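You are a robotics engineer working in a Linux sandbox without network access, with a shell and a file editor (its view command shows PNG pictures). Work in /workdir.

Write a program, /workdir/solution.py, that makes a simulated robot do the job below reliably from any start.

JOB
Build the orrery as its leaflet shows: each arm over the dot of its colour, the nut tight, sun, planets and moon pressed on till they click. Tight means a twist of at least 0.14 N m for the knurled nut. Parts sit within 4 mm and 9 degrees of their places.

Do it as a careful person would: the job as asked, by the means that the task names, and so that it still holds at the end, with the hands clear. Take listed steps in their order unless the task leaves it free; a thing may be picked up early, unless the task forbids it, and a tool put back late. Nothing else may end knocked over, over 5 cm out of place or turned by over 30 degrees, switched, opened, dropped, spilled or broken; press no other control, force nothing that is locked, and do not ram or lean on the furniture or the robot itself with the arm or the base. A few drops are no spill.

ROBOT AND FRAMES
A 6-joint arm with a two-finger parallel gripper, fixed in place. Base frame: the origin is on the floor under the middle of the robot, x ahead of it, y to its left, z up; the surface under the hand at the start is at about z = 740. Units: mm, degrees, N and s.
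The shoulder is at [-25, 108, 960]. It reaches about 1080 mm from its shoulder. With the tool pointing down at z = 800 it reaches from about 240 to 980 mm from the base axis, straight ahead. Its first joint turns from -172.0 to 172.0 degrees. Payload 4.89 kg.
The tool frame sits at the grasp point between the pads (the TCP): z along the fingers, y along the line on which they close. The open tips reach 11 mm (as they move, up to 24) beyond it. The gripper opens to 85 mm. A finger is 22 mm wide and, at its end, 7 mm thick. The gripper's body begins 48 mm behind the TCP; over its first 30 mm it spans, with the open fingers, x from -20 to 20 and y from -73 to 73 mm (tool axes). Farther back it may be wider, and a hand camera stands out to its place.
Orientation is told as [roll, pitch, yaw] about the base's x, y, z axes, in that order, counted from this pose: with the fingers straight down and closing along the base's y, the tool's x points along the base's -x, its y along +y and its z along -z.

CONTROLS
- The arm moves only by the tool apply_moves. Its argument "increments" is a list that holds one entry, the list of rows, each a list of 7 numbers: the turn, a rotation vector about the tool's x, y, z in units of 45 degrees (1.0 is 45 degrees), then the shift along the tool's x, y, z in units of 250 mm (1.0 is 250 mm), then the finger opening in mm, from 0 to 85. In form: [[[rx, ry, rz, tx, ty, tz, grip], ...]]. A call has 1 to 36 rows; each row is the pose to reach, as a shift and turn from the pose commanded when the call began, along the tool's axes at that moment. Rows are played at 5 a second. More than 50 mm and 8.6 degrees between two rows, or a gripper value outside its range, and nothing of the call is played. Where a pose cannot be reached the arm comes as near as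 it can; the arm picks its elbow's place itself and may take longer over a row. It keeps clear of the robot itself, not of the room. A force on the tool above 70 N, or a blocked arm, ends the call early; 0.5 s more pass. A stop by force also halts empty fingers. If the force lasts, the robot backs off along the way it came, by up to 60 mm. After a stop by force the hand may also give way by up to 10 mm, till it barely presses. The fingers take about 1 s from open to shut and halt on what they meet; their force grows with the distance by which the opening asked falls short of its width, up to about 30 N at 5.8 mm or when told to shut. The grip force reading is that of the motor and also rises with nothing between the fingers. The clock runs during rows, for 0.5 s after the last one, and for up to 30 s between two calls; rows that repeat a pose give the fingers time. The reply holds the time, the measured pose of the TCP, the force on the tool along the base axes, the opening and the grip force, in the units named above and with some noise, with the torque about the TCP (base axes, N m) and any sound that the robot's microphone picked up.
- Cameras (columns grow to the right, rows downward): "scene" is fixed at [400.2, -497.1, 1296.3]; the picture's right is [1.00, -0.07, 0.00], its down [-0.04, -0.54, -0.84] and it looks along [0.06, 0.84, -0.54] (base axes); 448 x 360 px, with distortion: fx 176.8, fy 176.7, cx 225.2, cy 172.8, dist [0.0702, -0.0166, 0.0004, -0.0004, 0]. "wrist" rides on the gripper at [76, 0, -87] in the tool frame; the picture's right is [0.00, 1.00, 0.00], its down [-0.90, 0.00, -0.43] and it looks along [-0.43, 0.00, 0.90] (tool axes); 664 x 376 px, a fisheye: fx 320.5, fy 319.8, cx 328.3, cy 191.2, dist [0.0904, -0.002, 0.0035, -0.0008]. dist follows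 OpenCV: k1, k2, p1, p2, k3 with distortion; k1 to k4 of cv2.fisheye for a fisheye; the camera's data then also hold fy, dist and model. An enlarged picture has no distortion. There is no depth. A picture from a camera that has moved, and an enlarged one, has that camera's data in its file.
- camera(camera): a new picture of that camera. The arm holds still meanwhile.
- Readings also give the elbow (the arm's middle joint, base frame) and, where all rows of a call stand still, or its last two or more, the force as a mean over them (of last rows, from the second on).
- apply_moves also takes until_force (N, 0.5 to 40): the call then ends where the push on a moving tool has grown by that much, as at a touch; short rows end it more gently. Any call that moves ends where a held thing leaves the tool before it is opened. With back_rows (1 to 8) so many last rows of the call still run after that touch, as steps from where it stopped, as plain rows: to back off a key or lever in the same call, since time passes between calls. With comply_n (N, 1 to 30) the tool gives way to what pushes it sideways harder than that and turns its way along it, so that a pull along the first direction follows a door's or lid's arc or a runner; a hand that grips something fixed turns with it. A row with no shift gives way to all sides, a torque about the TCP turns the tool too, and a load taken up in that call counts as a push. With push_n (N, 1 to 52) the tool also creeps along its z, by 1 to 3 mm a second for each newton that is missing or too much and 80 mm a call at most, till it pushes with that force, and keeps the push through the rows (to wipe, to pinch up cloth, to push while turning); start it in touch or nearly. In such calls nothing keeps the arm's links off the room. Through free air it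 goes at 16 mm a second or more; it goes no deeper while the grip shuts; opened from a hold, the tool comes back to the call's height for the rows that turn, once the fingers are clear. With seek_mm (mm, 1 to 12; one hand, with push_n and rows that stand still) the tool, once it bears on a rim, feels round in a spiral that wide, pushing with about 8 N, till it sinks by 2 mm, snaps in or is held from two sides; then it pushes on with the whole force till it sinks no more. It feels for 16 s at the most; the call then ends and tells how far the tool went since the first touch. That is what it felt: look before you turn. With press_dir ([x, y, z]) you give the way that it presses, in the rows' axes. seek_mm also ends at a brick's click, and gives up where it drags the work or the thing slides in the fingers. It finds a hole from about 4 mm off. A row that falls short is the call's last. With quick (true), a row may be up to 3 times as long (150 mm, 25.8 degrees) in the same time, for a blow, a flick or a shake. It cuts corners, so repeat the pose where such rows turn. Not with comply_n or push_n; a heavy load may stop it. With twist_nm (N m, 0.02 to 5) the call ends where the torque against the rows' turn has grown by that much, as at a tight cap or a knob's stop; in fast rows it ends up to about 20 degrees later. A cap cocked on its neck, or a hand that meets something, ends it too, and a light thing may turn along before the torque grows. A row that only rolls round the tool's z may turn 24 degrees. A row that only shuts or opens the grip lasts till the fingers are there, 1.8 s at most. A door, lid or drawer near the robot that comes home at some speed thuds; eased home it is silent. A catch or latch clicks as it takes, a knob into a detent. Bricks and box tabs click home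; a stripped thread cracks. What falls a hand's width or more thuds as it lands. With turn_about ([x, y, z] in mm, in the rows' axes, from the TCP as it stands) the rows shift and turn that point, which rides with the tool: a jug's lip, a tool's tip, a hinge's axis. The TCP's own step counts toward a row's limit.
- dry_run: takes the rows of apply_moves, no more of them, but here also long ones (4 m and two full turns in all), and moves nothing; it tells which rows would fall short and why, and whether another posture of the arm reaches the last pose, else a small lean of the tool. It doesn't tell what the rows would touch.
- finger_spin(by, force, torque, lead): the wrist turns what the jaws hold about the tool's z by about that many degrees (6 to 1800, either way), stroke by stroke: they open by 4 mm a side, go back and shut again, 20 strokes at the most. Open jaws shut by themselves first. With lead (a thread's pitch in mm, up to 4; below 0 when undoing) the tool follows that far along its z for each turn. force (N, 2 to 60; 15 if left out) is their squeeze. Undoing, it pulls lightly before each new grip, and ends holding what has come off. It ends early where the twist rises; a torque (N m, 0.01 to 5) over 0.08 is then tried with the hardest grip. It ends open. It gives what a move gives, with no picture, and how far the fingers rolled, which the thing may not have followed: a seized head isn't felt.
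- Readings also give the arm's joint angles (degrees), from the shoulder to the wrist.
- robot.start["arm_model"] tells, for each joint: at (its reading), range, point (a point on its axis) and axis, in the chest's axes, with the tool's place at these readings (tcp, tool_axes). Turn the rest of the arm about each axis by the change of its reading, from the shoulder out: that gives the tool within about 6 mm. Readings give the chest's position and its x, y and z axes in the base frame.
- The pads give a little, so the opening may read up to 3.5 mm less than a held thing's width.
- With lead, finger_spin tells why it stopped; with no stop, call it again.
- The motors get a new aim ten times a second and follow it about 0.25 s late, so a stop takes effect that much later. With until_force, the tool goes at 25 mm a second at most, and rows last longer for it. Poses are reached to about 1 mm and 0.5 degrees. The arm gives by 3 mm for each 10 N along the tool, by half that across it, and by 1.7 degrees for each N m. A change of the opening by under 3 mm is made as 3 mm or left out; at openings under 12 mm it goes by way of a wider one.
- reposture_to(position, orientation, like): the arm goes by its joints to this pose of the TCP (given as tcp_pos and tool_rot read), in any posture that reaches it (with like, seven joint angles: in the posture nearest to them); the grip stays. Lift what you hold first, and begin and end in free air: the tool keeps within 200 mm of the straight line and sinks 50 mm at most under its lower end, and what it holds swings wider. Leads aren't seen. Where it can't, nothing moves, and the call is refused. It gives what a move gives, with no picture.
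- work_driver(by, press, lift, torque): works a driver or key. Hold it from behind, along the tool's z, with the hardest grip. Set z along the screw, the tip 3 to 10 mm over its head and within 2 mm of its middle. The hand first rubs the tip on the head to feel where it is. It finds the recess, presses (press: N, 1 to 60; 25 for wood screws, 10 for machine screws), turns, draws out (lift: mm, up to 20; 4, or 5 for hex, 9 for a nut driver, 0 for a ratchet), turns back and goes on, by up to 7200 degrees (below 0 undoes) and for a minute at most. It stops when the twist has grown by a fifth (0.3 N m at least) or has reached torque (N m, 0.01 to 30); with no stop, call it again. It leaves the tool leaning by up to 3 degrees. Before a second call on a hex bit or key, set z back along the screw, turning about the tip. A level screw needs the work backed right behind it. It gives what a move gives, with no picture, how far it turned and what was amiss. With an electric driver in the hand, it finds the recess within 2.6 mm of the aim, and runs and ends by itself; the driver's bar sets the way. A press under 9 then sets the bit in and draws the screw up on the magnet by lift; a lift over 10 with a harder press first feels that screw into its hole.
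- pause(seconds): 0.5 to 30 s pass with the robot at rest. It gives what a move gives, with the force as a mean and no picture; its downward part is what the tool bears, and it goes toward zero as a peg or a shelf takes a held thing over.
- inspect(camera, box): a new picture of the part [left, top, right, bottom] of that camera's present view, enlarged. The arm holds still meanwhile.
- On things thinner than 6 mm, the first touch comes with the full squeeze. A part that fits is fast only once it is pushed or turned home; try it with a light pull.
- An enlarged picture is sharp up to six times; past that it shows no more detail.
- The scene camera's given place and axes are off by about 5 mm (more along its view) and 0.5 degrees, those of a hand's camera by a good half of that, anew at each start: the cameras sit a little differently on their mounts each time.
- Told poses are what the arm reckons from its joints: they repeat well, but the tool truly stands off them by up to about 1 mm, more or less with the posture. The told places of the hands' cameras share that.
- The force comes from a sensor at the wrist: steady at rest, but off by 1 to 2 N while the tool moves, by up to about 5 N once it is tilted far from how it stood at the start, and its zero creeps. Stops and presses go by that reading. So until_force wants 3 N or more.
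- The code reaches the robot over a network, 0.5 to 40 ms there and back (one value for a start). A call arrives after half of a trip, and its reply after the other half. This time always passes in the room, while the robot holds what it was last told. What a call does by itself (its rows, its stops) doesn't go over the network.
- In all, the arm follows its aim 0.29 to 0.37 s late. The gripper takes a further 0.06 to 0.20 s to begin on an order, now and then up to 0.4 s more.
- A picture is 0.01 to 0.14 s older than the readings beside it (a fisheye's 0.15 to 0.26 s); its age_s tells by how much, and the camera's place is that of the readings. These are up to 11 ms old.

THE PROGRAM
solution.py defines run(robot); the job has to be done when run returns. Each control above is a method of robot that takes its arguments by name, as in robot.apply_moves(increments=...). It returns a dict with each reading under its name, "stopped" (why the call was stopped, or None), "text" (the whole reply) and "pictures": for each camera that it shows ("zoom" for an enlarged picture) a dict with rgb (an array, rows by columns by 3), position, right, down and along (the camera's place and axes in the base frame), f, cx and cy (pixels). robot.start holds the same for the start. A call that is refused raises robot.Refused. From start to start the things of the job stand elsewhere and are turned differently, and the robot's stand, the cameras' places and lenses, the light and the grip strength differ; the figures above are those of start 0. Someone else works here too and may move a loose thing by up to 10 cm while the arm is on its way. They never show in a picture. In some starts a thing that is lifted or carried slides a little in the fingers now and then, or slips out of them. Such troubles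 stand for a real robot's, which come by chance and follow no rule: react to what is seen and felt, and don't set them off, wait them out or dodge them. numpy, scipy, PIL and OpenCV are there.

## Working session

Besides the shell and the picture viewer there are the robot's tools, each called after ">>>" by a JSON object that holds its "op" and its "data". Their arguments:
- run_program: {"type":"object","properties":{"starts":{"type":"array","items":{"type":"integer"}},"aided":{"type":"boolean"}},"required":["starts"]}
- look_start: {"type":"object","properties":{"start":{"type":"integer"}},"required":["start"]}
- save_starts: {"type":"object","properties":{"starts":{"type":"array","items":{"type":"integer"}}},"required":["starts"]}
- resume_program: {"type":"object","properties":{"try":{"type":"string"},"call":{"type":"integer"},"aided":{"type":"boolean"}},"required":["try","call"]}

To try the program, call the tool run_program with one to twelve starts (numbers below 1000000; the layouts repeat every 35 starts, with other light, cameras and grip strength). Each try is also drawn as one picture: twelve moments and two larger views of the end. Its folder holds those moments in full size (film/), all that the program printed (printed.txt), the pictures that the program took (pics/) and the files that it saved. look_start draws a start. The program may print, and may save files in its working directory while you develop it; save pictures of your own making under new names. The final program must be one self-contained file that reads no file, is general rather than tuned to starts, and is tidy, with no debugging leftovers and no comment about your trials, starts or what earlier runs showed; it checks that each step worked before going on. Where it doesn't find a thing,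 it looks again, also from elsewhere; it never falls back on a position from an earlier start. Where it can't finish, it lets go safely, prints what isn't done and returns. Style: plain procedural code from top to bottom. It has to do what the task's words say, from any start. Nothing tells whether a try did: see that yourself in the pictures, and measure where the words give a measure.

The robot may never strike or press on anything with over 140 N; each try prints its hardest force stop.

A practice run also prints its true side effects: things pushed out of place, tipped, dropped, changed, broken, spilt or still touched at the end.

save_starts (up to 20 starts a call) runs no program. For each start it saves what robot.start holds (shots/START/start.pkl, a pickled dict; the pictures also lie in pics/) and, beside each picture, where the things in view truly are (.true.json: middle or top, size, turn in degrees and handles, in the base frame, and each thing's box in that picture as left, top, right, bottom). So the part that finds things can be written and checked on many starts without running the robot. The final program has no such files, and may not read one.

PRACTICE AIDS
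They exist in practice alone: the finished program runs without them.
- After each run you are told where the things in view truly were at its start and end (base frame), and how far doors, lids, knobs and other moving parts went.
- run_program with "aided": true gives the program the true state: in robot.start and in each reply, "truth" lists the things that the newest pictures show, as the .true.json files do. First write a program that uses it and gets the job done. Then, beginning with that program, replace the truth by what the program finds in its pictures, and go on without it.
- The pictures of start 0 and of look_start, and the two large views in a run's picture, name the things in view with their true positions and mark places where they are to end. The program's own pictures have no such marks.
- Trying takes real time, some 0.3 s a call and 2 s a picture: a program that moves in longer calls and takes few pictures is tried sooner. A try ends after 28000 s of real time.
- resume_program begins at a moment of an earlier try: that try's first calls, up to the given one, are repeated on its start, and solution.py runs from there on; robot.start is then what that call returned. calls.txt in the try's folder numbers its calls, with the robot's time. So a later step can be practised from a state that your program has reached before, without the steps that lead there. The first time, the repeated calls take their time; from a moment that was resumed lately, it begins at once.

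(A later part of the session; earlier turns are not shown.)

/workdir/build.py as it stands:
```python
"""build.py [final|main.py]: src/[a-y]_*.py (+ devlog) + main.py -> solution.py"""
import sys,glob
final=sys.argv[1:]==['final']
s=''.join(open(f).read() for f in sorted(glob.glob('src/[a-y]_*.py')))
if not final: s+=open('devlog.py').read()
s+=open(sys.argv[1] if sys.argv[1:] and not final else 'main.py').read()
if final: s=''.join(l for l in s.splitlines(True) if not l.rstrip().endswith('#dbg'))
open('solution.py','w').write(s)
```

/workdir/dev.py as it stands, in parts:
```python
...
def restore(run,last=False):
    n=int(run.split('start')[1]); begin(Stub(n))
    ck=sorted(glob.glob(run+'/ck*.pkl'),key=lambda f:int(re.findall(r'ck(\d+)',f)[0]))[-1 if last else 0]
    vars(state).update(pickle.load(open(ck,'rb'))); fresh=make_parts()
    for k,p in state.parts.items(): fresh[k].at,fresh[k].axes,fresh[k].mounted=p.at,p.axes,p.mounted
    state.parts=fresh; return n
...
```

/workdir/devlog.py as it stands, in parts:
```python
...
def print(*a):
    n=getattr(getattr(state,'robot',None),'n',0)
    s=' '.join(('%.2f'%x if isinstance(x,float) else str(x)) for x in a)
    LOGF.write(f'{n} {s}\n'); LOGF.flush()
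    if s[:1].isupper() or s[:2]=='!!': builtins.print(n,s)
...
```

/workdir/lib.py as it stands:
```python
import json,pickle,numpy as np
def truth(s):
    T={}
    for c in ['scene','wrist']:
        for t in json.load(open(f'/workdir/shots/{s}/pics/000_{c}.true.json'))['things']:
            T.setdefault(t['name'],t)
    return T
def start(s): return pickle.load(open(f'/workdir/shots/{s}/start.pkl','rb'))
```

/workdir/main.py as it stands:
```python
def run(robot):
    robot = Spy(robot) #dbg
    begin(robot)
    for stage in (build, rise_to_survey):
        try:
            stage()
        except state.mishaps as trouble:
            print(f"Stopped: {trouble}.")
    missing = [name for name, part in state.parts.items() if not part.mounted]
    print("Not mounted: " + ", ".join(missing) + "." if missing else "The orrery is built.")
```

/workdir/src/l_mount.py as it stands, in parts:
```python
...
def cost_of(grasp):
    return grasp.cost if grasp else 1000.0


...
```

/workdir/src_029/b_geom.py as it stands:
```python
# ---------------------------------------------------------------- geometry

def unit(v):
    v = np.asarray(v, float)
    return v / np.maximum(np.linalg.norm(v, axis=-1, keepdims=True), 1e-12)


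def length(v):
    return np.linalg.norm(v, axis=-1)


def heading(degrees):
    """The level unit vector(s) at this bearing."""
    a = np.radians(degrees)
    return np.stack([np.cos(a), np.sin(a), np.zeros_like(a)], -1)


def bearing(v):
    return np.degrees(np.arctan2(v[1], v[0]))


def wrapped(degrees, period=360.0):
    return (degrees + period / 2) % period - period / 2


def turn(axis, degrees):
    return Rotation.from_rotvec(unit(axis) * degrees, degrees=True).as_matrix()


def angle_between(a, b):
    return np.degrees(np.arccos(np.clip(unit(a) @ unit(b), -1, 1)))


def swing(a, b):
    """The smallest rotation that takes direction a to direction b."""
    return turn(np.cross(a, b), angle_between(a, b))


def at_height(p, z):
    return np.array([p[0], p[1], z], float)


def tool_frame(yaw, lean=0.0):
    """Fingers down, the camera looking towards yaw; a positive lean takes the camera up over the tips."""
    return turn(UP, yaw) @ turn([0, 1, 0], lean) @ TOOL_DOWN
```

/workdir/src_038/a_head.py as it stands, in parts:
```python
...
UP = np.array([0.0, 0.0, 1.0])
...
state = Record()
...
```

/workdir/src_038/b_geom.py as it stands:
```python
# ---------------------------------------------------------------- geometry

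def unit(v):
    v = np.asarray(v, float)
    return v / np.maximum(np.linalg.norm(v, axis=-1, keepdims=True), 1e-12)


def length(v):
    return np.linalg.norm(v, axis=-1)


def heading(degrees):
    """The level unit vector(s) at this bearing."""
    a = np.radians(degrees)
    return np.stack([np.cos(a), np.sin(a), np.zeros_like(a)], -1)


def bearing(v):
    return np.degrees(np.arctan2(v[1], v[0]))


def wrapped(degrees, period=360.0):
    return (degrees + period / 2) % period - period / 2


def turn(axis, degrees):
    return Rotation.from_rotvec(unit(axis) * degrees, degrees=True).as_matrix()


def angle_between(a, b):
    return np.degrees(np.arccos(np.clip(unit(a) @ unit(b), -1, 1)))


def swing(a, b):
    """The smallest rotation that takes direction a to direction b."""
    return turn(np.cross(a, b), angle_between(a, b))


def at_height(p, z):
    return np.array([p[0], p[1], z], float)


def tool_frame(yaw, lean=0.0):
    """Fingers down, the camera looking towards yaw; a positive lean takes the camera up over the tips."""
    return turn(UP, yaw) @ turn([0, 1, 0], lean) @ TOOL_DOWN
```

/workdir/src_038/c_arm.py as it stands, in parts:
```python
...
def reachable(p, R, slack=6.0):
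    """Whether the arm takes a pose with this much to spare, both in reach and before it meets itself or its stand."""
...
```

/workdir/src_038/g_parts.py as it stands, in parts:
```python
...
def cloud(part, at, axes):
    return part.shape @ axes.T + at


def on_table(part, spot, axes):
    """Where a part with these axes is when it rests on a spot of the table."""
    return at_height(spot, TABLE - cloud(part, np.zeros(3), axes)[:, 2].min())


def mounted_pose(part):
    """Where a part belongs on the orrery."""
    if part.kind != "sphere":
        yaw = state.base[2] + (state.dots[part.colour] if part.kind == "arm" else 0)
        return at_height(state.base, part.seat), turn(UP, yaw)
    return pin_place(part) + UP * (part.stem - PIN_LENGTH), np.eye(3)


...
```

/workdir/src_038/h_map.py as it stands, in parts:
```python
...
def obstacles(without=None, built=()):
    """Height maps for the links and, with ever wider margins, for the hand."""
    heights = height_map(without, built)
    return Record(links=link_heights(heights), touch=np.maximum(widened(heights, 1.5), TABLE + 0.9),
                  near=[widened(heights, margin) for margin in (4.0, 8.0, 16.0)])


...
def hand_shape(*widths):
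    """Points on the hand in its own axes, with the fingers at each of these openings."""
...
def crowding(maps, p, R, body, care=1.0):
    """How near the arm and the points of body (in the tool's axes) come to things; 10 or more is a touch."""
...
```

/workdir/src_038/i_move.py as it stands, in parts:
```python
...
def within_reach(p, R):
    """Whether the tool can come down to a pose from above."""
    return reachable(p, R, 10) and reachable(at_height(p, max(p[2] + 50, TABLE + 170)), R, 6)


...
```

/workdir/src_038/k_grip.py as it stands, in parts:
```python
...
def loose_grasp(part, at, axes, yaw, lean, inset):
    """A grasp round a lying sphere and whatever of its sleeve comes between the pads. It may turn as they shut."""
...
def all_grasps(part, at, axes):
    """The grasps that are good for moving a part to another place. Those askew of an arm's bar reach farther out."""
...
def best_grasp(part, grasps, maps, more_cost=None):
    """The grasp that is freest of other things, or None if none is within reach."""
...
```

View /workdir/runs/039_start70/film.png

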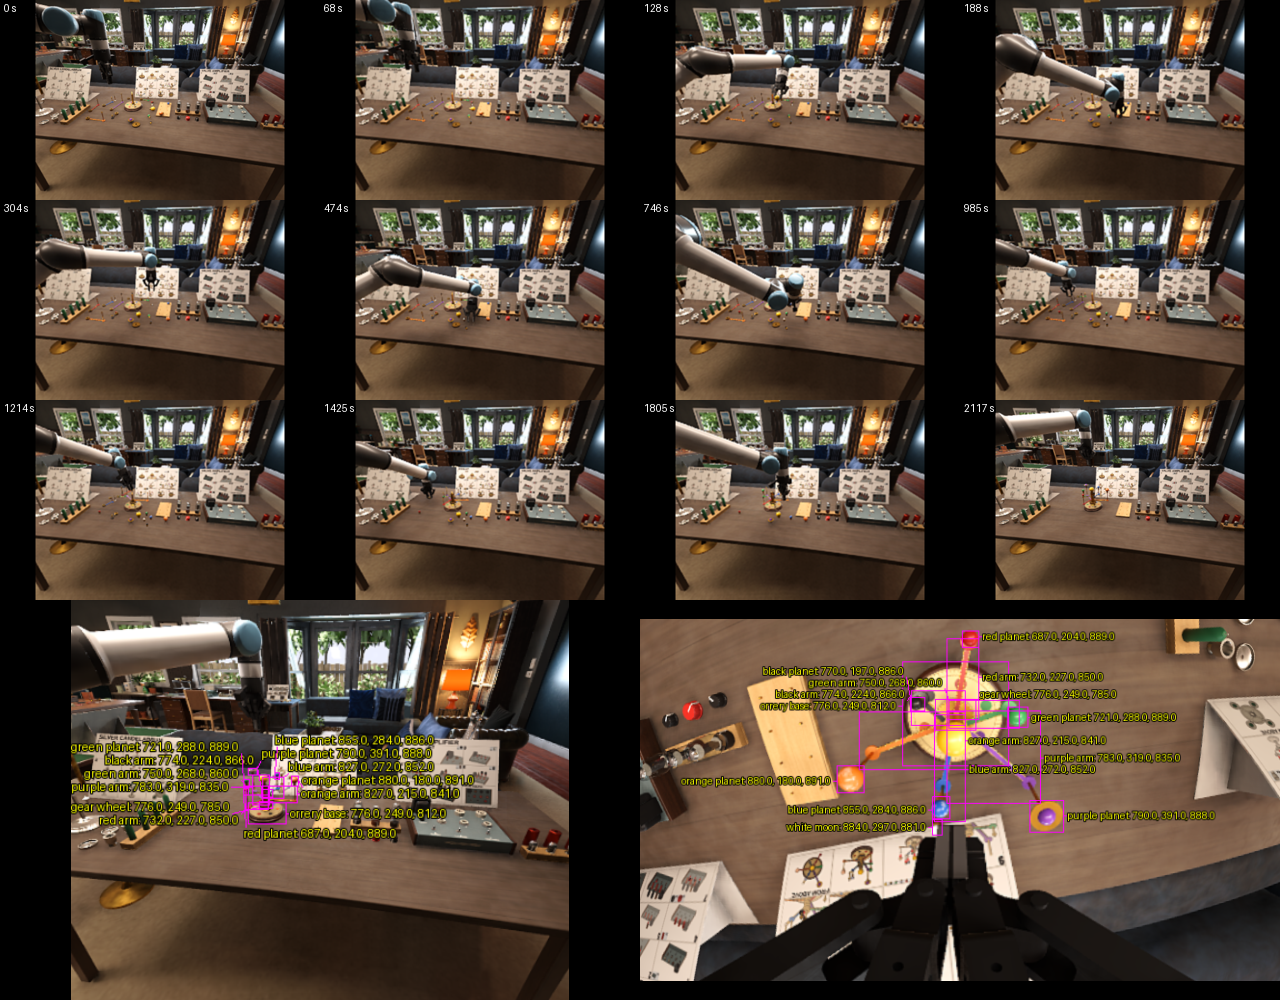

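```bash
cd /workdir && python - <<'E'
import cv2,numpy as np
T=[]
for s in (75,77,79,83,85,87):
    im=cv2.imread(f'runs/039_start{s}/film.png')[620:980,760:1160].copy()
    cv2.putText(im,str(s),(5,22),0,.7,(0,255,255),2)
    T.append(im)
cv2.imwrite('/tmp/m.png',np.vstack([np.hstack(T[:3]),np.hstack(T[3:])]))
E
cat src/c_arm.py; grep -n "def make_parts" -A32 src/g_parts.py; grep -n "def hand_boxes" -B2 -A22 src/*.py
```

```text
# ---------------------------------------------------------------- the arm

def read_arm_model(start):
    """Link lengths and joint ranges of the arm."""
    model = start["arm_model"]
    point = np.array(model["point"]) + start["chest position"]
    side = np.array(model["axis"][1])
    down = np.array(model["tool_axes"])[:, 2]
    wrist = point[6] + down * ((point[5] - point[6]) @ down)

    def flat(v):
        return length(v - side * (v @ side))

    return Record(origin=point[0], upper=flat(point[3] - point[1]), fore=flat(point[4] - point[3]),
                  knuckle=flat(wrist - point[4]), offset=(wrist - point[0]) @ side,
                  inset=(wrist - point[4]) @ side,
                  hand=length(np.array(model["tcp"]) + start["chest position"] - wrist),
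                  ranges=np.array(model["range"])[[0, 1, 3, 4, 5, 6]])


def posture(p, R):
    """Joint angles for a pose, the slack left in reach, and points along the wrist and forearm."""
    arm, z = state.arm, R[:, 2]
    wrist = p - arm.hand * z
    v = wrist - arm.origin
    pan = bearing(v) - np.degrees(np.arcsin(min(1.0, arm.offset / max(length(v[:2]), 1e-6))))
    out, side = heading(pan), heading(pan + 90)
    ahead = unit(np.cross(z, side))
    knuckle = wrist - arm.knuckle * ahead
    far, high = (knuckle - arm.origin) @ out, knuckle[2] - arm.origin[2]
    span = np.hypot(far, high)
    bend = np.arccos(np.clip((span ** 2 - arm.upper ** 2 - arm.fore ** 2) / (2 * arm.upper * arm.fore), -1, 1))
    lift = np.arctan2(far, high) - np.arctan2(arm.fore * np.sin(bend), arm.upper + arm.fore * np.cos(bend))
    pitch = np.degrees(lift + bend - np.arctan2(ahead @ out, ahead[2])) + 90
    roll = np.degrees(np.arctan2(np.cross(ahead, -R[:, 0]) @ z, -R[:, 0] @ ahead))
    joints = np.array([pan, np.degrees(lift), np.degrees(bend), pitch, angle_between(z, side), roll])
    elbow = arm.origin + arm.upper * (np.sin(lift) * out + np.cos(lift) * UP) + (arm.offset - arm.inset) * side
    return Record(joints=joints, slack=arm.upper + arm.fore - span,
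                  chain=np.array([wrist, knuckle, knuckle - arm.inset * side, elbow]))


def pan_of(point):
    return bearing(point - state.arm.origin)


def reachable(p, R, slack=6.0):
    """Whether the arm takes a pose with this much to spare, both in reach and before it meets itself or its stand."""
    pose = posture(p, R)
    pan, lift, bend, pitch, side, _ = pose.joints
    low, high = state.arm.ranges.T
    margin = np.array([3, 3, 3, 3, 3, 2.5])
    room_to_fold = min(157.5 - bend, 250 - pitch, lift - np.interp(pan, [20, 30], [-30, -18]))
    clear_of_stand = length((p - state.arm.origin)[:2]) > np.interp(pan_of(p), [45, 75], [300, 375])
    return bool(min(pose.slack, 1.5 * room_to_fold) > slack and clear_of_stand and 18 < side < 162
                and np.all(pose.joints > low + margin) and np.all(pose.joints < high - margin))


def between(p0, R0, p1, R1, share):
    """A pose on the straight way between two poses, on which the last joint turns evenly."""
    p = p0 + (p1 - p0) * share
    R = turn(np.cross(R0[:, 2], R1[:, 2]), angle_between(R0[:, 2], R1[:, 2]) * share) @ R0
    roll = posture(p0, R0).joints[5] * (1 - share) + posture(p1, R1).joints[5] * share
    return p, turn(R[:, 2], roll - posture(p, R).joints[5]) @ R


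def take_readings(reply, asked=None):
    """Notes a reply, and where the arm now aims: near the asked pose if it got there, else where it stands."""
    state.reply = reply
    state.p = np.array(reply["tcp_pos"], float)
    state.R = Rotation.from_euler("xyz", reply["tool_rot"], degrees=True).as_matrix() @ TOOL_DOWN
    state.width = reply["grip_width"]
    state.force = np.array(reply.get("mean force", reply["ft_force"]), float) #dbg
    state.heard += str(reply.get("heard", ""))
    state.aim = state.p, state.R
    if asked is not None and length(asked[0] - state.p) < 1.6:
        slip = Rotation.from_matrix(state.R @ asked[1].T).as_rotvec()
        state.aim = asked[0] + 0.25 * (state.p - asked[0]), Rotation.from_rotvec(0.4 * slip).as_matrix() @ asked[1]
    return reply


def play(poses, **options):
    """Plays poses, one a row. Tells whether all of them were played."""
    p0, R0 = state.aim
    rows = [[*Rotation.from_matrix(R0.T @ R).as_rotvec(degrees=True) / 45, *R0.T @ (p - p0) / 250, state.grip]
            for p, R in poses]
    if "press_dir" in options:
        options["press_dir"] = (R0.T @ options["press_dir"]).tolist()
    reply = state.robot.apply_moves(increments=[np.array(rows).tolist()], **options)
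    done = not reply["stopped"] and "out of reach" not in reply["text"]
    take_readings(reply, poses[-1] if done and "push_n" not in options and "comply_n" not in options else None)
    part = state.held
    if part and state.width < 1:
        part.at, part.fell, state.held = at_height(state.p, TABLE), True, None
        raise Trouble(f"the {part.name} is no longer in the fingers")
    if part and "left the tool" in reply["text"]:
        stand(4)
    return done


def straight_way(p0, R0, p1, R1, step):
    """Poses on the way between two poses, both included, at most step mm and one row's turn apart."""
    count = max(1, int(np.ceil(length(p1 - p0) / step)))
    while True:
        poses = [between(p0, R0, p1, R1, i / count) for i in range(count + 1)]
        largest = np.degrees(max(Rotation.from_matrix(a[1].T @ b[1]).magnitude() for a, b in zip(poses, poses[1:])))
        if largest < 7.8:
            return poses
        count = int(count * largest / 7.8) + 1


def follow(poses, **options):
    """Plays any number of poses and comes to rest at the last. Tells whether it got there."""
    return all(play(poses[i:i + 34] + poses[i:i + 34][-1:] * 2, **options) for i in range(0, len(poses), 34))


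def move(p, R=None, step=45.0, **options):
    return follow(straight_way(*state.aim, p, state.aim[1] if R is None else R, step)[1:], **options)


def stand(rows, **options):
    return play([state.aim] * rows, **options)


def set_grip(width):
    state.grip = float(np.clip(width, 0, 85))
    stand(2)


def tip_reach(width):
    """How far the fingertips stand out beyond the tool's point at this opening."""
    return np.sqrt(57.5 ** 2 - (width / 2 - 5.5) ** 2) - 33.0


39:def make_parts():
40-    """The parts by name, in the order in which they are mounted."""
41-    gear = Record(name="gear", kind="gear", width=54.0, height=10.0, shape=np.vstack([drum(27, 0, 6), drum(13, 0, 10)]))
42-    nut = Record(name="nut", kind="nut", width=27.0, height=12.0, shape=drum(13.5, 0, 12))
43-    rings = [gear, *map(make_arm, ARMS), nut]
44-    for i, ring in enumerate(rings):
45-        ring.seat, ring.pivot = SEAT + sum(below.height for below in rings[:i]), getattr(ring, "reach", 0.0)
46-    parts = rings + [make_sphere(name) for name in SPHERES]
47-    for part in parts:
48-        part.at, part.axes, part.mounted, part.fell = None, np.eye(3), False, False
49-        part.tries, part.failed = 0, []
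50-    return {part.name: part for part in parts}
51-
52-
53-def cloud(part, at, axes):
54-    return part.shape @ axes.T + at
55-
56-
57-def on_table(part, spot, axes):
58-    """Where a part with these axes is when it rests on a spot of the table."""
59-    return at_height(spot, TABLE - cloud(part, np.zeros(3), axes)[:, 2].min())
60-
61-
62-def mounted_pose(part):
63-    """Where a part belongs on the orrery."""
64-    if part.kind != "sphere":
65-        yaw = state.base[2] + (state.dots[part.colour] if part.kind == "arm" else 0)
66-        return at_height(state.base, part.seat), turn(UP, yaw)
67-    return pin_place(part) + UP * (part.stem - PIN_LENGTH), np.eye(3)
68-
69-
70-def pin_place(part):
71-    """The top of the pin that takes a sphere."""
src/e_fit.py-135-
src/e_fit.py-136-
src/e_fit.py:137:def hand_boxes(width):
src/e_fit.py-138-    """The hand as boxes in its own axes, for the finger on the +y side and the middle: (low, high) corners."""
src/e_fit.py-139-    half, tip = width / 2, tip_reach(width)
src/e_fit.py-140-    return [([-11, half, tip - 38], [11, half + 7.5, tip]),
src/e_fit.py-141-            ([-11, half + 7, tip - 38], [11, half + 12, tip - 14]),
src/e_fit.py-142-            ([-14, half - 1, tip - 52], [14, half + 30, tip - 36]),
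src/e_fit.py-143-            ([-20, min(half, 8), -80], [20, half + 16, tip - 50 if width < 30 else -48]),
src/e_fit.py-144-            ([-20, half - 2, -50], [20, half + 16, tip - 38])]
src/e_fit.py-145-
src/e_fit.py-146-
src/e_fit.py-147-def finger_mask(view):
src/e_fit.py-148-    """Where the fingers are in a picture."""
src/e_fit.py-149-    if not hasattr(view, "fingers"):
src/e_fit.py-150-        view.fingers = np.zeros(view.rgb.shape[:2], np.uint8)
src/e_fit.py-151-        for mirror in ([1, 1, 1], [1, -1, 1]):
src/e_fit.py-152-            for low, high in hand_boxes(view.width):
src/e_fit.py-153-                corners = np.array(np.meshgrid(*zip(np.array(low) - 0.7, np.array(high) + 0.7))).reshape(3, -1).T
src/e_fit.py-154-                pixels = project(view, view.p + (corners * mirror) @ view.R.T)
src/e_fit.py-155-                cv2.fillConvexPoly(view.fingers, cv2.convexHull(np.clip(pixels, -9000, 9000).astype(np.int32)), 1)
src/e_fit.py-156-    return view.fingers
src/e_fit.py-157-
src/e_fit.py-158-
src/e_fit.py-159-def shown(view, pixels, margin=3):
```

View /tmp/m.png

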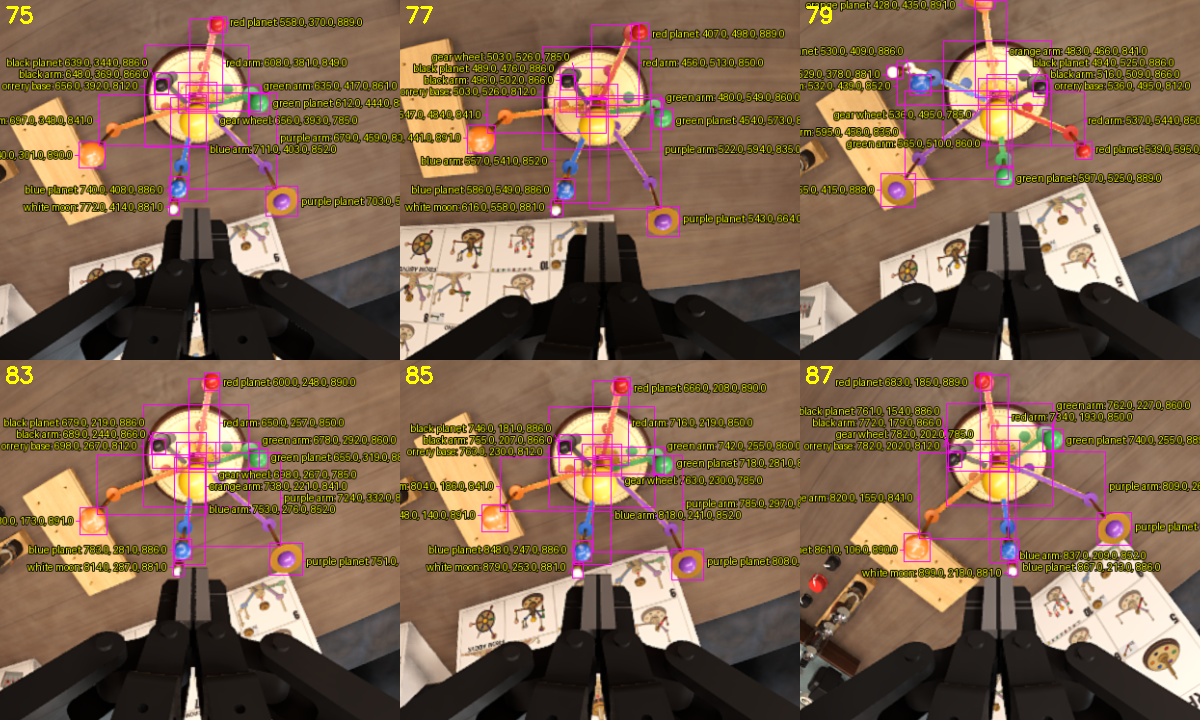

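```bash
cd /workdir && cat dev.py; cat m_inject.py; grep -n "def tool_frame" -A10 src/b_geom.py; grep -n "def drum" -A10 src/*.py; sed -n 1,38p src/g_parts.py; cat runs/039_start73/printed.txt
```

```text
import glob,pickle,numpy as np,cv2,sys,time
np.set_printoptions(precision=2,suppress=True,linewidth=200)
from lib import *
for f in sorted(glob.glob('/workdir/src/[a-y]_*.py')): exec(compile(open(f).read(),f,'exec'))
def note(*a): pass
class Stub:
    Refused=KeyError
    def __init__(s,n): s.start=start(n%35)
def load(path):
    n=int(path.split('start')[1].split('/')[0].split('_')[0]); begin(Stub(n))
    T,L=pickle.load(open(path+'/log.pkl','rb')); V={}
    for e in L:
        state.p,state.R,state.width=e['p'],e['R'],e['width']
        v=as_view(dict(e['told'],rgb=cv2.imdecode(e['png'],1))); V.setdefault(e['tag'],[]).append(v)
    return T,V
def sheet(ims,cols,out='/tmp/m.png',sc=1.0):
    ims=[cv2.resize(np.ascontiguousarray(i if i.ndim==3 else np.dstack([i]*3)).astype(np.uint8),None,fx=sc,fy=sc,interpolation=cv2.INTER_AREA) for i in ims]
    h=max(i.shape[0] for i in ims);w=max(i.shape[1] for i in ims)
    ims=[cv2.copyMakeBorder(i,0,h-i.shape[0],0,w-i.shape[1],0) for i in ims]
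    while len(ims)%cols: ims.append(ims[0]*0)
    cv2.imwrite(out,np.vstack([np.hstack(ims[i:i+cols]) for i in range(0,len(ims),cols)])[:,:,::-1])
def dots(im,uv,col=(0,255,255),r=1):
    for u in np.reshape(uv,(-1,2)):
        if np.all(np.abs(u)<5000): cv2.circle(im,(int(round(u[0]*16)),int(round(u[1]*16))),int(r*16),col,-1,cv2.LINE_AA,4)
    return im
TN={'gear':'gear wheel','nut':'knurled nut','sun':'yellow sun','moon':'white moon'}
def true_pose(T,part):
    t=T.get(TN.get(part.name,part.name))
    if t is None: return None
    c=np.array(t['centre'],float)
    if part.kind=='sphere':
        a=heading(t['yaw']+90)*np.sin(np.radians(t['tilt']))-UP*np.cos(np.radians(t['tilt']))
        return c-a*4.7,swing(UP,-a) if t['tilt']>0 else np.eye(3)
    if part.kind=='arm': c=c-heading(t['yaw'])*(t['size'][0]/2-13)
    return at_height(c,t['foot_top_z'][0]),turn(UP,t['yaw'])
def wood_of(v,b):
    uv=project(v,np.vstack([circle(at_height(b,TABLE),r)[:,:3] for r in (110,140,170,200)]))
    return np.median(sample(log_colours(v),uv)[shown(v,uv)],0)
import json
def pic(path):
    d=json.load(open(path[:-4]+'.json')); d['rgb']=cv2.imread(path)[:,:,::-1].copy()
    for k in ('position','right','down','along'): d[k]=np.array(d[k],float)
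    v=as_view(d); v.fingers=np.zeros(d['rgb'].shape[:2],np.uint8); return v
import re
def restore(run,last=False):
    n=int(run.split('start')[1]); begin(Stub(n))
    ck=sorted(glob.glob(run+'/ck*.pkl'),key=lambda f:int(re.findall(r'ck(\d+)',f)[0]))[-1 if last else 0]
    vars(state).update(pickle.load(open(ck,'rb'))); fresh=make_parts()
    for k,p in state.parts.items(): fresh[k].at,fresh[k].axes,fresh[k].mounted=p.at,p.axes,p.mounted
    state.parts=fresh; return n
def pic_calls(run):
    fs=sorted([f for f in glob.glob(run+'/pics/*.png') if '/000_' not in f],key=lambda f:int(f.split('/')[-1].split('_')[0]))
    cs=[int(l.split()[0]) for l in open(run+'/calls.txt') if l.split() and l.split()[-1] in ('inspect','camera')]
    return list(zip(cs,fs))
def views_before(run,call,k=2):
    return [pic(f) for c,f in pic_calls(run) if c<=call][-k:] if 0 else [pic(f) for f in [f for c,f in pic_calls(run) if c<=call][-k:]]
def poses_of(run):
    P={}
    with open(run+'/poses.pkl','rb') as f:
        while True:
            try: e=pickle.load(f); P[e[0]]=e
            except EOFError: return P
def views_at(run,call,k=2,zoom=True):
    P=poses_of(run); V=[]
    for c,f in [(c,f) for c,f in pic_calls(run) if c<=call and (not zoom or 'zoom' in f)][-k:]:
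        _,state.p,state.R,state.width=P[c][:4]
        v=pic(f); del v.fingers; V.append(v)
    return V


_fly, _make_ready, _close_fits = fly, make_ready, close_fits
def true_of(name):
    r = state.robot.camera(camera="wrist")
    if 'truth' not in r: return None
    things = r['truth']['things'] if isinstance(r['truth'], dict) else r['truth']
    name = {'gear': 'gear wheel', 'nut': 'knurled nut'}.get(name, name)
    return [(t.get('centre'), t.get('tilt')) for t in things if t['name'] == name]
def fly(p, R):
    part = state.held
    if part and part.name in state.to_drop:
        state.to_drop.remove(part.name)
        body = np.vstack([hand_shape(26), cloud(part, *state.hold)])
        way = way_over(cruising_heights(), body, *state.aim, p, R)
        n = int(state.rng.integers(min(4, len(way)), len(way) + 1))
        if n > 30: follow(way[:n - 10]); way = way[n - 10:]; n = 10
        p0, R0 = state.aim
        rows = [[*Rotation.from_matrix(R0.T @ R).as_rotvec(degrees=True) / 45, *R0.T @ (p - p0) / 250, 0 if i < n - 2 else part.width + 15] for i, (p, R) in enumerate(way[:n] + way[n - 1:n] * 4)]
        state.held = None; state.grip = part.width + 15
        take_readings(state.robot.apply_moves(increments=[np.array(rows).tolist()]))
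        part.at, part.fell = at_height(state.p, TABLE), True
        state.robot.pause(seconds=1.5)
        raise Trouble(f"injected drop at {state.p}: {true_of(part.name)}")
    _fly(p, R)
def close_fits(views, part, middle, radius):
    for at, axes in _close_fits(views, part, middle, radius):
        if part.name == 'nut' and state.nut_up is not None and is_lying(part, axes) and axes[:, 2] @ state.nut_up > 0:
            at, axes = at + axes[:, 2] * 12, axes * [1, -1, -1]
        yield at, axes
def make_ready(part, dearest=np.inf):
    if part.name == 'nut' and state.flip:
        state.flip = False
        _make_ready(part)
        grasp = best_grasp(part, [ring_grasp(part, part.at, yaw, -42) for yaw in range(0, 360, 15)], obstacles(part))
        take(part, grasp)
        R = turn(state.R[:, 1], 1) @ state.R
        sign = 1 if R[2, 2] < state.R[2, 2] else -1
        state.hold = state.hold
        move(state.p + UP * 60); move(state.p, turn(state.R[:, 1], sign * 8) @ state.R)
        set_down(88)
        part.fell, state.nut_up = True, part.axes[:, 2]
        grasp = _make_ready(part)
        print('Flipped nut?', true_of('nut'))
        state.nut_up = None
        return grasp
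    return _make_ready(part, dearest)

def run(robot):
    robot = Spy(robot)
    begin(robot)
    state.rng = np.random.default_rng(int(abs(state.p[0] * 10)))
    state.to_drop = list(state.rng.choice([c + ' arm' for c in ARMS], 3, replace=False)) + ['gear'] * (state.rng.random() < 0.3)
    state.flip, state.nut_up = state.rng.random() < 0.7, None
    print('Plan', state.to_drop, state.flip)
    try:
        build()
    except (Trouble, robot.Refused) as trouble:
        print(f"Stopped: {trouble}.")
    rise_to_survey()
    missing = [name for name, part in state.parts.items() if not part.mounted]
    print("Not mounted: " + ", ".join(missing) + "." if missing else "The orrery is built.")
43:def tool_frame(yaw, lean=0.0):
44-    """Fingers down, the camera looking towards yaw; a positive lean takes the camera up over the tips."""
45-    return turn(UP, yaw) @ turn([0, 1, 0], lean) @ TOOL_DOWN
46-
47-
src/g_parts.py:5:def drum(radius, low, high, x=0.0):
src/g_parts.py-6-    """Points on an upright cylinder."""
src/g_parts.py-7-    flat = np.mgrid[-radius:radius:2.0, -radius:radius:2.0, 0:1].reshape(3, -1).T
src/g_parts.py-8-    rim = heading(np.linspace(0, 360, int(3 * radius) + 3)) * radius
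src/g_parts.py-9-    return [x, 0, 0] + np.vstack([flat[length(flat) < radius] + UP * z for z in (low, high)]
src/g_parts.py-10-                                 + [rim + UP * z for z in np.linspace(low, high, int((high - low) / 6) + 2)])
src/g_parts.py-11-
src/g_parts.py-12-
src/g_parts.py-13-def globe(radius, count):
src/g_parts.py-14-    """Points on a ball."""
src/g_parts.py-15-    z = np.linspace(-1, 1, count)[:, None]
--
src/g_qfallen.py:3:def drum_outline(low, high, radius, eye, around, along):
src/g_qfallen.py-4-    """The rims and sides of cylinders between the points low and high, as seen from eye."""
src/g_qfallen.py-5-    low, high = low[..., None, :], high[..., None, :]
src/g_qfallen.py-6-    axis = unit(high - low)
src/g_qfallen.py-7-    side = unit(np.cross(axis, eye - low))
src/g_qfallen.py-8-    front, a = np.cross(side, axis), np.linspace(0, 2 * np.pi, around, endpoint=False)[:, None] + 0.1
src/g_qfallen.py-9-    pieces = [(end + radius * (np.cos(a) * side + np.sin(a) * front), np.cos(a) * front - np.sin(a) * side,
src/g_qfallen.py-10-               (((eye - end) * facing).sum(-1, keepdims=True) > 0) | (np.sin(a) > 0))
src/g_qfallen.py-11-              for end, facing in ((low, -axis), (high, axis))]
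src/g_qfallen.py-12-    middle = low + (high - low) * np.linspace(0.15, 0.85, along)[:, None]
src/g_qfallen.py-13-    pieces += [(middle + radius * edge, axis, 1.0) for edge in (side, -side)]
# ---------------------------------------------------------------- the parts
# A ring (gear, arm, nut) is at the middle of its underside, a sphere at the middle of its ball.
# Its axes have z upwards as it is mounted, and x along an arm's bar or towards a flat of the hole.

def drum(radius, low, high, x=0.0):
    """Points on an upright cylinder."""
    flat = np.mgrid[-radius:radius:2.0, -radius:radius:2.0, 0:1].reshape(3, -1).T
    rim = heading(np.linspace(0, 360, int(3 * radius) + 3)) * radius
    return [x, 0, 0] + np.vstack([flat[length(flat) < radius] + UP * z for z in (low, high)]
                                 + [rim + UP * z for z in np.linspace(low, high, int((high - low) / 6) + 2)])


def globe(radius, count):
    """Points on a ball."""
    z = np.linspace(-1, 1, count)[:, None]
    return radius * (heading(137.508 * np.arange(count)) * np.sqrt(1 - z ** 2) + UP * z)


def make_arm(colour):
    reach, height = ARMS[colour]
    posts = [reach] + [MOON_POST] * (colour == "blue")
    collar = height - PIN_LENGTH
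    shape = [drum(HUB_RADIUS, 0, 12)] + [drum(4, 0, BAR_HEIGHT, x) for x in np.arange(15, posts[-1], 5.0)]
    for x, foot in zip(posts, (FOOT_RADIUS, 7.2)):
        shape += [drum(foot, 0, BAR_HEIGHT, x), drum(POST_RADIUS, 0, height, x),
                  drum(COLLAR_RADIUS, collar - 3, collar, x)]
    return Record(name=colour + " arm", kind="arm", colour=colour, width=2 * HUB_RADIUS, height=12.0,
                  reach=reach, posts=posts, collar=collar, shape=np.vstack(shape))


def make_sphere(name):
    colour, radius = SPHERES[name]
    stem, sleeve, brim = radius + SLEEVE, 8.0 if name == "sun" else 6.0, 20.0 if colour == "purple" else 0.0
    shape = [globe(0.96 * radius, int(4 * radius ** 2)), drum(sleeve, -stem, -radius), drum(max(brim, 1.0), -0.8, 0.8)]
    return Record(name=name, kind="sphere", colour=colour, width=2 * max(radius, brim), radius=radius, stem=stem,
                  sleeve=sleeve, brim=brim, shape=np.vstack(shape))


Red planet: the fingers did not close on the red planet.
Blue planet: the blue planet is not on its pin.
Blue planet: the hand met something on its way down.
Blue planet: the hand met something on its way down.
Blue planet: the hand met something on its way down.
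Blue planet: the hand met something on its way down.
Not mounted: blue planet.
```

```bash
cd /workdir && cat > t_reach.py <<'E'
"""slanted ways in to fallen spheres: python t_reach.py RUN name"""
import dev; from dev import *
run,name=sys.argv[1],sys.argv[2]; restore(run,True); state.flight,state.barred=[],[]
names=list(state.parts); part=state.parts[name]
for k,p in state.parts.items():
    if names.index(k)<names.index(name): p.mounted=True; p.at,p.axes=mounted_pose(p)
rng=np.random.default_rng(1); maps=obstacles(part); t0=time.time()
tilt=np.degrees(np.arccos((part.radius-part.sleeve)/part.stem))
over=[o for o in state.parts.values() if o.mounted and o.kind!='gear']
tree=KDTree(np.vstack([cloud(o,o.at,o.axes) for o in over]))
for o in over: o.mounted=False; o.keep=o.at; o.at=None
low=obstacles(part); low.links=maps.links
for o in over: o.mounted=True; o.at=o.keep
def reach(at,axes,kinds):
    best=(999,)
    G=[loose_grasp(part,at,axes,bearing(axes[:,2])+off,lean,inset) for off in range(0,360,15) for lean in (0,20,-20,-32,35,-42,45,55) for inset in (11,5)]
    R_=[]
    for g in G:
        if not reachable(g.p,g.R,10): continue
        hand=hand_shape(round(g.width),round(g.width+8))
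        gap=tree.query(g.p+hand@g.R.T,distance_upper_bound=16)[0].min()
        if gap<5: continue
        g.cost+=crowding(low,g.p,g.R,hand); g.hand=hand; g.gap=gap; R_.append(g)
    for g in sorted(R_,key=lambda g:g.cost):
        if g.cost>best[0]: break
        x=unit(at_height(g.R[:,0],0))
        ways={'z':-g.R[:,2],'f':x+UP*.1,'b':-x+UP*.1,'F':unit(x+UP),'B':unit(-x+UP)}
        for k in kinds:
            w=ways[k]; gap=g.gap; c=g.cost
            for d in np.arange(6,120,6.):
                p=g.p+w*d
                gap=min(gap,tree.query(p+g.hand@g.R.T,distance_upper_bound=16)[0].min())
                if gap<5: break
                c=max(c,g.cost*0+crowding(low,p,g.R,g.hand))
                if crowding(maps,p,g.R,g.hand,1.0)<2:
                    c+=max(0,12-gap)*.5
                    if c<best[0] and within_reach(p,g.R): best=(c,k,d,round(angle_between(g.R[:,2],-UP))*np.sign(g.R[2,0]))
                    break
    return best
for r in (62,78+part.radius+1,100,115,135):
    rows=[[],[],[]]
    for a in range(0,360,20):
        axes=turn(UP,rng.uniform(0,360))@turn([0,1,0],tilt)
        at=on_table(part,at_height(state.base,0)+heading(state.base[2]+a)*r,axes)+UP*(23 if r<78 else 0)
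        if r>78 and length((cloud(part,at,axes)-at_height(state.base,0))[:,:2]).min()<78: axes=turn(UP,state.base[2]+a+180+rng.uniform(-80,80))@turn([0,1,0],tilt)
        part.at,part.axes,part.failed=at,axes,[]
        rows[0].append(cost_of(best_grasp(part,all_grasps(part,at,axes),maps)))
        rows[1].append(reach(at,axes,'z')[0]); rows[2].append(reach(at,axes,'zfbFB')[0])
    for row in rows: print(int(r),' '.join('%3d'%min(c,999) for c in row),round(time.time()-t0),flush=True)
    print()
E
timeout 560 python t_reach.py runs/026_start10 "blue planet"
```

```text
62  45  49  45  23  47  50  54  95 122  31  63  43  31  35  52  26  49  53 77
62 999 999 999 999 999   8   5   5  12 999   6   8   6   7   9 999 999 999 77
62 999 999 999 999 999   8   5   5  12 999   6   8   6   7   9 999 999 999 77

89 134  39  43  34  31  22  26  25  37  44  33  22  22  22  35  37  43  46 130
89 999 999 999 405  27  21  21  21  19  24  25  22  21  22  27  41 999 999 130
89 999 999 999 402  27  21  21  21  19  22  25  22  21  22  27  39 999 999 130

100  89  28  26  32  20   6   4   6  21  40  22   3   5   5  24  50  33  29 178
100  26 999 999 999  20   6   3   6   6   6   8   3   5   5  11  41 999 999 178
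100  26 999 999 999  20   6   3   6   6   6   8   3   5   5  11  40 999 999 178

115  76  23  22  28   4   1   3   1   4  29   6   3   2   2   4  41  27   7 219
115  21  21 999 999   2   0   1   1   0   3   1   3   1   2   3   5 999   4 219
115  20  21 999 605   2   0   1   1   0   3   1   3   1   2   3   5 999   4 219

135  55  27  11  48   3   0   1   0   2   4   0   0   0   1   4  33   9   9 251
135   4 999  90   7   3   0   0   0   2   0   1   0   0   1   2   3   6   9 251
135   4 999  90   7   3   0   0   0   2   0   1   0   0   1   2   3   6   9 251
```

```bash
cd /workdir && python build.py final && python lint.py; grep -n -i -E "\b(start [0-9]|starts|trial|earlier|debug|dbg|todo|truth|open\()" solution.py; awk 'length>120' solution.py | wc -l; diff solution.py /tmp/final_038.py; grep -n "#" solution.py | grep -v "# -----"
```

```text
unused top ['run'] dups []
dial_outline unused ['view'] undefined [] shadows []
attrs never read {'blur'}
2190 lines; >120: 0 >130: 0
   ? 2140 print(f"Setting down: {trouble}.")
   ? 2155 print(f"{part.name.capitalize()}: {trouble}.")
   ? 2188 print(f"Stopped: {trouble}.")
   ? 2190 print("Not mounted: " + ", ".join(missing) + "." if missing else "The orrery is built.")
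442:    sight, starts = np.mean([(view.eye - at) / (view.eye - at)[2] for view in views], 0), []
445:        starts.append((start + shift, score))
446:    starts = sorted(starts, key=lambda start: -start[1])[:4]
447:    fits = [fit_outline(views, outline_of, start, (1.5, 0.9, 0.5, 0.35)) for start, _ in starts]
0
2057,2068c2057,2066
<     for angle in (3.0, 4.5, 4.5):
<         if "snap" not in state.heard:
<             p, R = state.aim
<             pivot = held_pose()[0] - UP * (part.stem - 3)
<             rocks = [turn(heading(720 * share), angle * np.sin(np.pi * share))
<                      @ turn(UP, 10 * np.sin(2 * np.pi * share)) for share in np.linspace(0, 1, 25)[1:]]
<             play([(pivot + rock @ (p - pivot), rock @ R) for rock in rocks], push_n=6, press_dir=-UP)
<         if "snap" not in state.heard:
<             stand(8, push_n=2, press_dir=-UP)
<         if "snap" in state.heard or depth() > 7:
<             return
<     raise Trouble(f"the {part.name} did not slide down its pin")
---
>     if "snap" not in state.heard:
>         p, R = state.aim
>         pivot = held_pose()[0] - UP * (part.stem - 3)
>         rocks = [turn(heading(720 * share), 3.0 * np.sin(np.pi * share)) @ turn(UP, 10 * np.sin(2 * np.pi * share))
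>                  for share in np.linspace(0, 1, 25)[1:]]
>         play([(pivot + rock @ (p - pivot), rock @ R) for rock in rocks], push_n=6, press_dir=-UP)
>     if "snap" not in state.heard:
>         if depth() < 5.5:
>             raise Trouble(f"the {part.name} did not slide down its pin")
>         stand(8, push_n=2, press_dir=-UP)
25:# The arms in the leaflet's order: how far out their posts stand, and how high they are.
29:# The spheres: colour and radius of the ball.
316:# An outline is an array of rows [x, y, z, tx, ty, tz, shown]: points on an edge, its direction there,
317:# and 0 where the thing itself hides the point.
650:# A ring (gear, arm, nut) is at the middle of its underside, a sphere at the middle of its ball.
651:# Its axes have z upwards as it is mounted, and x along an arm's bar or towards a flat of the hole.
1115:# Maps hold, for each cell of the table, the height of what stands there, or 0.
1255:# A hold is the pose of a held part in the tool's axes.
1579:# A grasp has the tool's pose, how far short of it the hand may stop (leeway), the width between the pads,
1580:# the least that this may come to, the opening beforehand, and a cost.
1831:BLOCKED = 90.0      # A grasp that costs more would run into something.
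1909:TIPPING_MOMENT = 2100.0     # N mm about the base's rim that a press stays under.
2102:        # Edges behind the sleeve can mislead, so it is seen again against another background.
2129:    # A fit raises ValueError when its pictures hold nothing to fit to.
```

```bash
cd /workdir && grep -H -E "eased|rocked" runs/0[2-3]*/log.txt | awk '{print}' | python -c "
import sys,re,numpy as np
rows=[]
for l in sys.stdin:
    m=re.search(r'(runs/\S+)/log.txt:\s*\d+ (eased|rocked) \[\s*(\S+)\s+(\S+)\s+(\S+?)\s*\]',l)
    if m: rows.append((m.group(1),m.group(2),float(m.group(5)),'snap' in l))
e=np.array([r[2] for r in rows if r[1]=='eased'])
print(len(e),np.sort(e)[::-1][:25])
print([r for r in rows if r[1]=='eased' and r[2]>-7.5])
"
```

```text
175 [-3.3 -5.1 -5.6 -7.7 -7.8 -7.8 -7.8 -7.9 -8.  -8.  -8.1 -8.2 -8.4 -8.4
 -8.4 -8.5 -8.5 -8.5 -8.5 -8.5 -8.5 -8.6 -8.6 -8.7 -8.7]
[('runs/026_start14', 'eased', -3.3, False), ('runs/027_start3', 'eased', -5.6, False), ('runs/027_start7', 'eased', -5.1, False)]
```

```bash
cd /workdir && grep -h -c "" runs/039_start70/calls.txt; head -5 runs/039_start70/calls.txt; for d in runs/0{26,27,28,29,38,39}_*; do [ -f $d/printed.txt ] && { echo -n "$d: "; grep -E "^[A-Z][a-z]+( [a-z]+)?: |^Not m|^Stopped" $d/printed.txt | cut -c1-70 | tr '\n' '|' | cut -c1-420; echo; }; done
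```

```text
876
1 1.3 s apply_moves
2 2.5 s apply_moves
3 2.5 s camera
4 5.1 s apply_moves
5 5.1 s inspect
runs/026_start10: 
runs/026_start12: 
runs/026_start14: 
runs/026_start15: 
runs/026_start16: 
runs/026_start18: 
runs/026_start8: 
runs/026_start9: 
runs/027_start1: 
runs/027_start11: 
runs/027_start13: 
runs/027_start17: 
runs/027_start3: 
runs/027_start30: 
runs/027_start5: 
runs/027_start7: 
runs/028_start0: 
runs/028_start1: 
runs/028_start2: 
runs/028_start22: 
runs/028_start24: 
runs/028_start28: 
runs/028_start4: 
runs/028_start6: 
runs/029_start19: Black planet: it is hemmed in, so others go first.|Black planet: the hand met something on its way down.|Black planet: the hand met something on its way down.|Black planet: the hand met something on its way down.|

runs/029_start20: Orange planet: it is hemmed in, so others go first.|Blue planet: it is hemmed in, so others go first.|

runs/029_start21: Red planet: it is hemmed in, so others go first.|Blue planet: it is hemmed in, so others go first.|Black planet: it is hemmed in, so others go first.|Green arm: the green arm is no longer in the fingers.|Blue planet: the blue planet did not slide down its pin.|

runs/029_start23: Sun: it is hemmed in, so others go first.|Red planet: the hand met something on its way down.|Blue planet: the arm was stopped on its way.|Moon: the arm was stopped on its way.|Green planet: the arm was stopped on its way.|Black planet: the arm was stopped on its way.|Sun: the arm was stopped on its way.|Sun: the arm was stopped on its way.|Sun: the arm was stopped on its way.|Red planet: the arm was stopped on its w

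runs/029_start25: Orange planet: it is hemmed in, so others go first.|

runs/029_start26: Sun: it is hemmed in, so others go first.|Red planet: it is hemmed in, so others go first.|Orange arm: the orange arm is no longer in the fingers.|Red arm: the red arm is no longer in the fingers.|Nut: the fingers did not close on the nut.|

runs/029_start29: Sun: it is hemmed in, so others go first.|Red planet: it is hemmed in, so others go first.|Gear: the hand met something on its way down.|Gear: the hand met something on its way down.|Gear: the hand met something on its way down.|Gear: the hand met something on its way down.|Gear: the hand met something on its way down.|

runs/029_start31: Sun: it is hemmed in, so others go first.|

runs/038_start32: 
runs/038_start33: Orange planet: it is hemmed in, so others go first.|Moon: the fingers did not close on the moon.|Moon: the fingers did not close on the moon.|

runs/038_start36: 
runs/038_start46: Orange planet: it is hemmed in, so others go first.|Purple planet: the purple planet has turned in the fingers.|

runs/038_start57: Sun: it is hemmed in, so others go first.|Red planet: it is hemmed in, so others go first.|

runs/038_start58: Sun: it is hemmed in, so others go first.|Black planet: the black planet is no longer in the fingers.|Black planet: the fingers did not close on the black planet.|Green planet: the green planet is no longer in the fingers.|Blue planet: the blue planet did not slide down its pin.|

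runs/038_start63: Sun: it is hemmed in, so others go first.|Red planet: it is hemmed in, so others go first.|Moon: the fingers did not close on the moon.|Black planet: the fingers did not close on the black planet.|Moon: the fingers did not close on the moon.|

runs/038_start64: Sun: it is hemmed in, so others go first.|Red planet: it is hemmed in, so others go first.|

runs/039_start70: Orange planet: the orange planet is no longer in the fingers.|Red planet: the red planet is no longer in the fingers.|Blue planet: it is hemmed in, so others go first.|Black planet: the fingers did not close on the black planet.|Black arm: the black arm is no longer in the fingers.|Nut: the nut is no longer in the fingers.|

runs/039_start73: Red planet: the fingers did not close on the red planet.|Blue planet: the blue planet is not on its pin.|Blue planet: the hand met something on its way down.|Blue planet: the hand met something on its way down.|Blue planet: the hand met something on its way down.|Blue planet: the hand met something on its way down.|Not mounted: blue planet.|

runs/039_start75: Moon: it is hemmed in, so others go first.|Green planet: it is hemmed in, so others go first.|Green planet: the green planet is no longer in the fingers.|Green arm: the fingers did not close on the green arm.|Orange planet: the orange planet is no longer in the fingers.|

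runs/039_start77: Blue planet: it is hemmed in, so others go first.|

runs/039_start79: Moon: it is hemmed in, so others go first.|Green planet: it is hemmed in, so others go first.|

runs/039_start83: Orange planet: it is hemmed in, so others go first.|Red planet: it is hemmed in, so others go first.|

runs/039_start85: Red planet: the fingers did not close on the red planet.|Moon: the fingers did not close on the moon.|Black planet: it is hemmed in, so others go first.|Gear: the gear is no longer in the fingers.|Blue arm: the blue arm is no longer in the fingers.|

runs/039_start87: Green planet: the green planet is no longer in the fingers.|
```

```bash
cd /workdir && cp solution.py /tmp/final_043.py && rm -rf src_043 && cp -r src src_043
```

```text
(no output)
```

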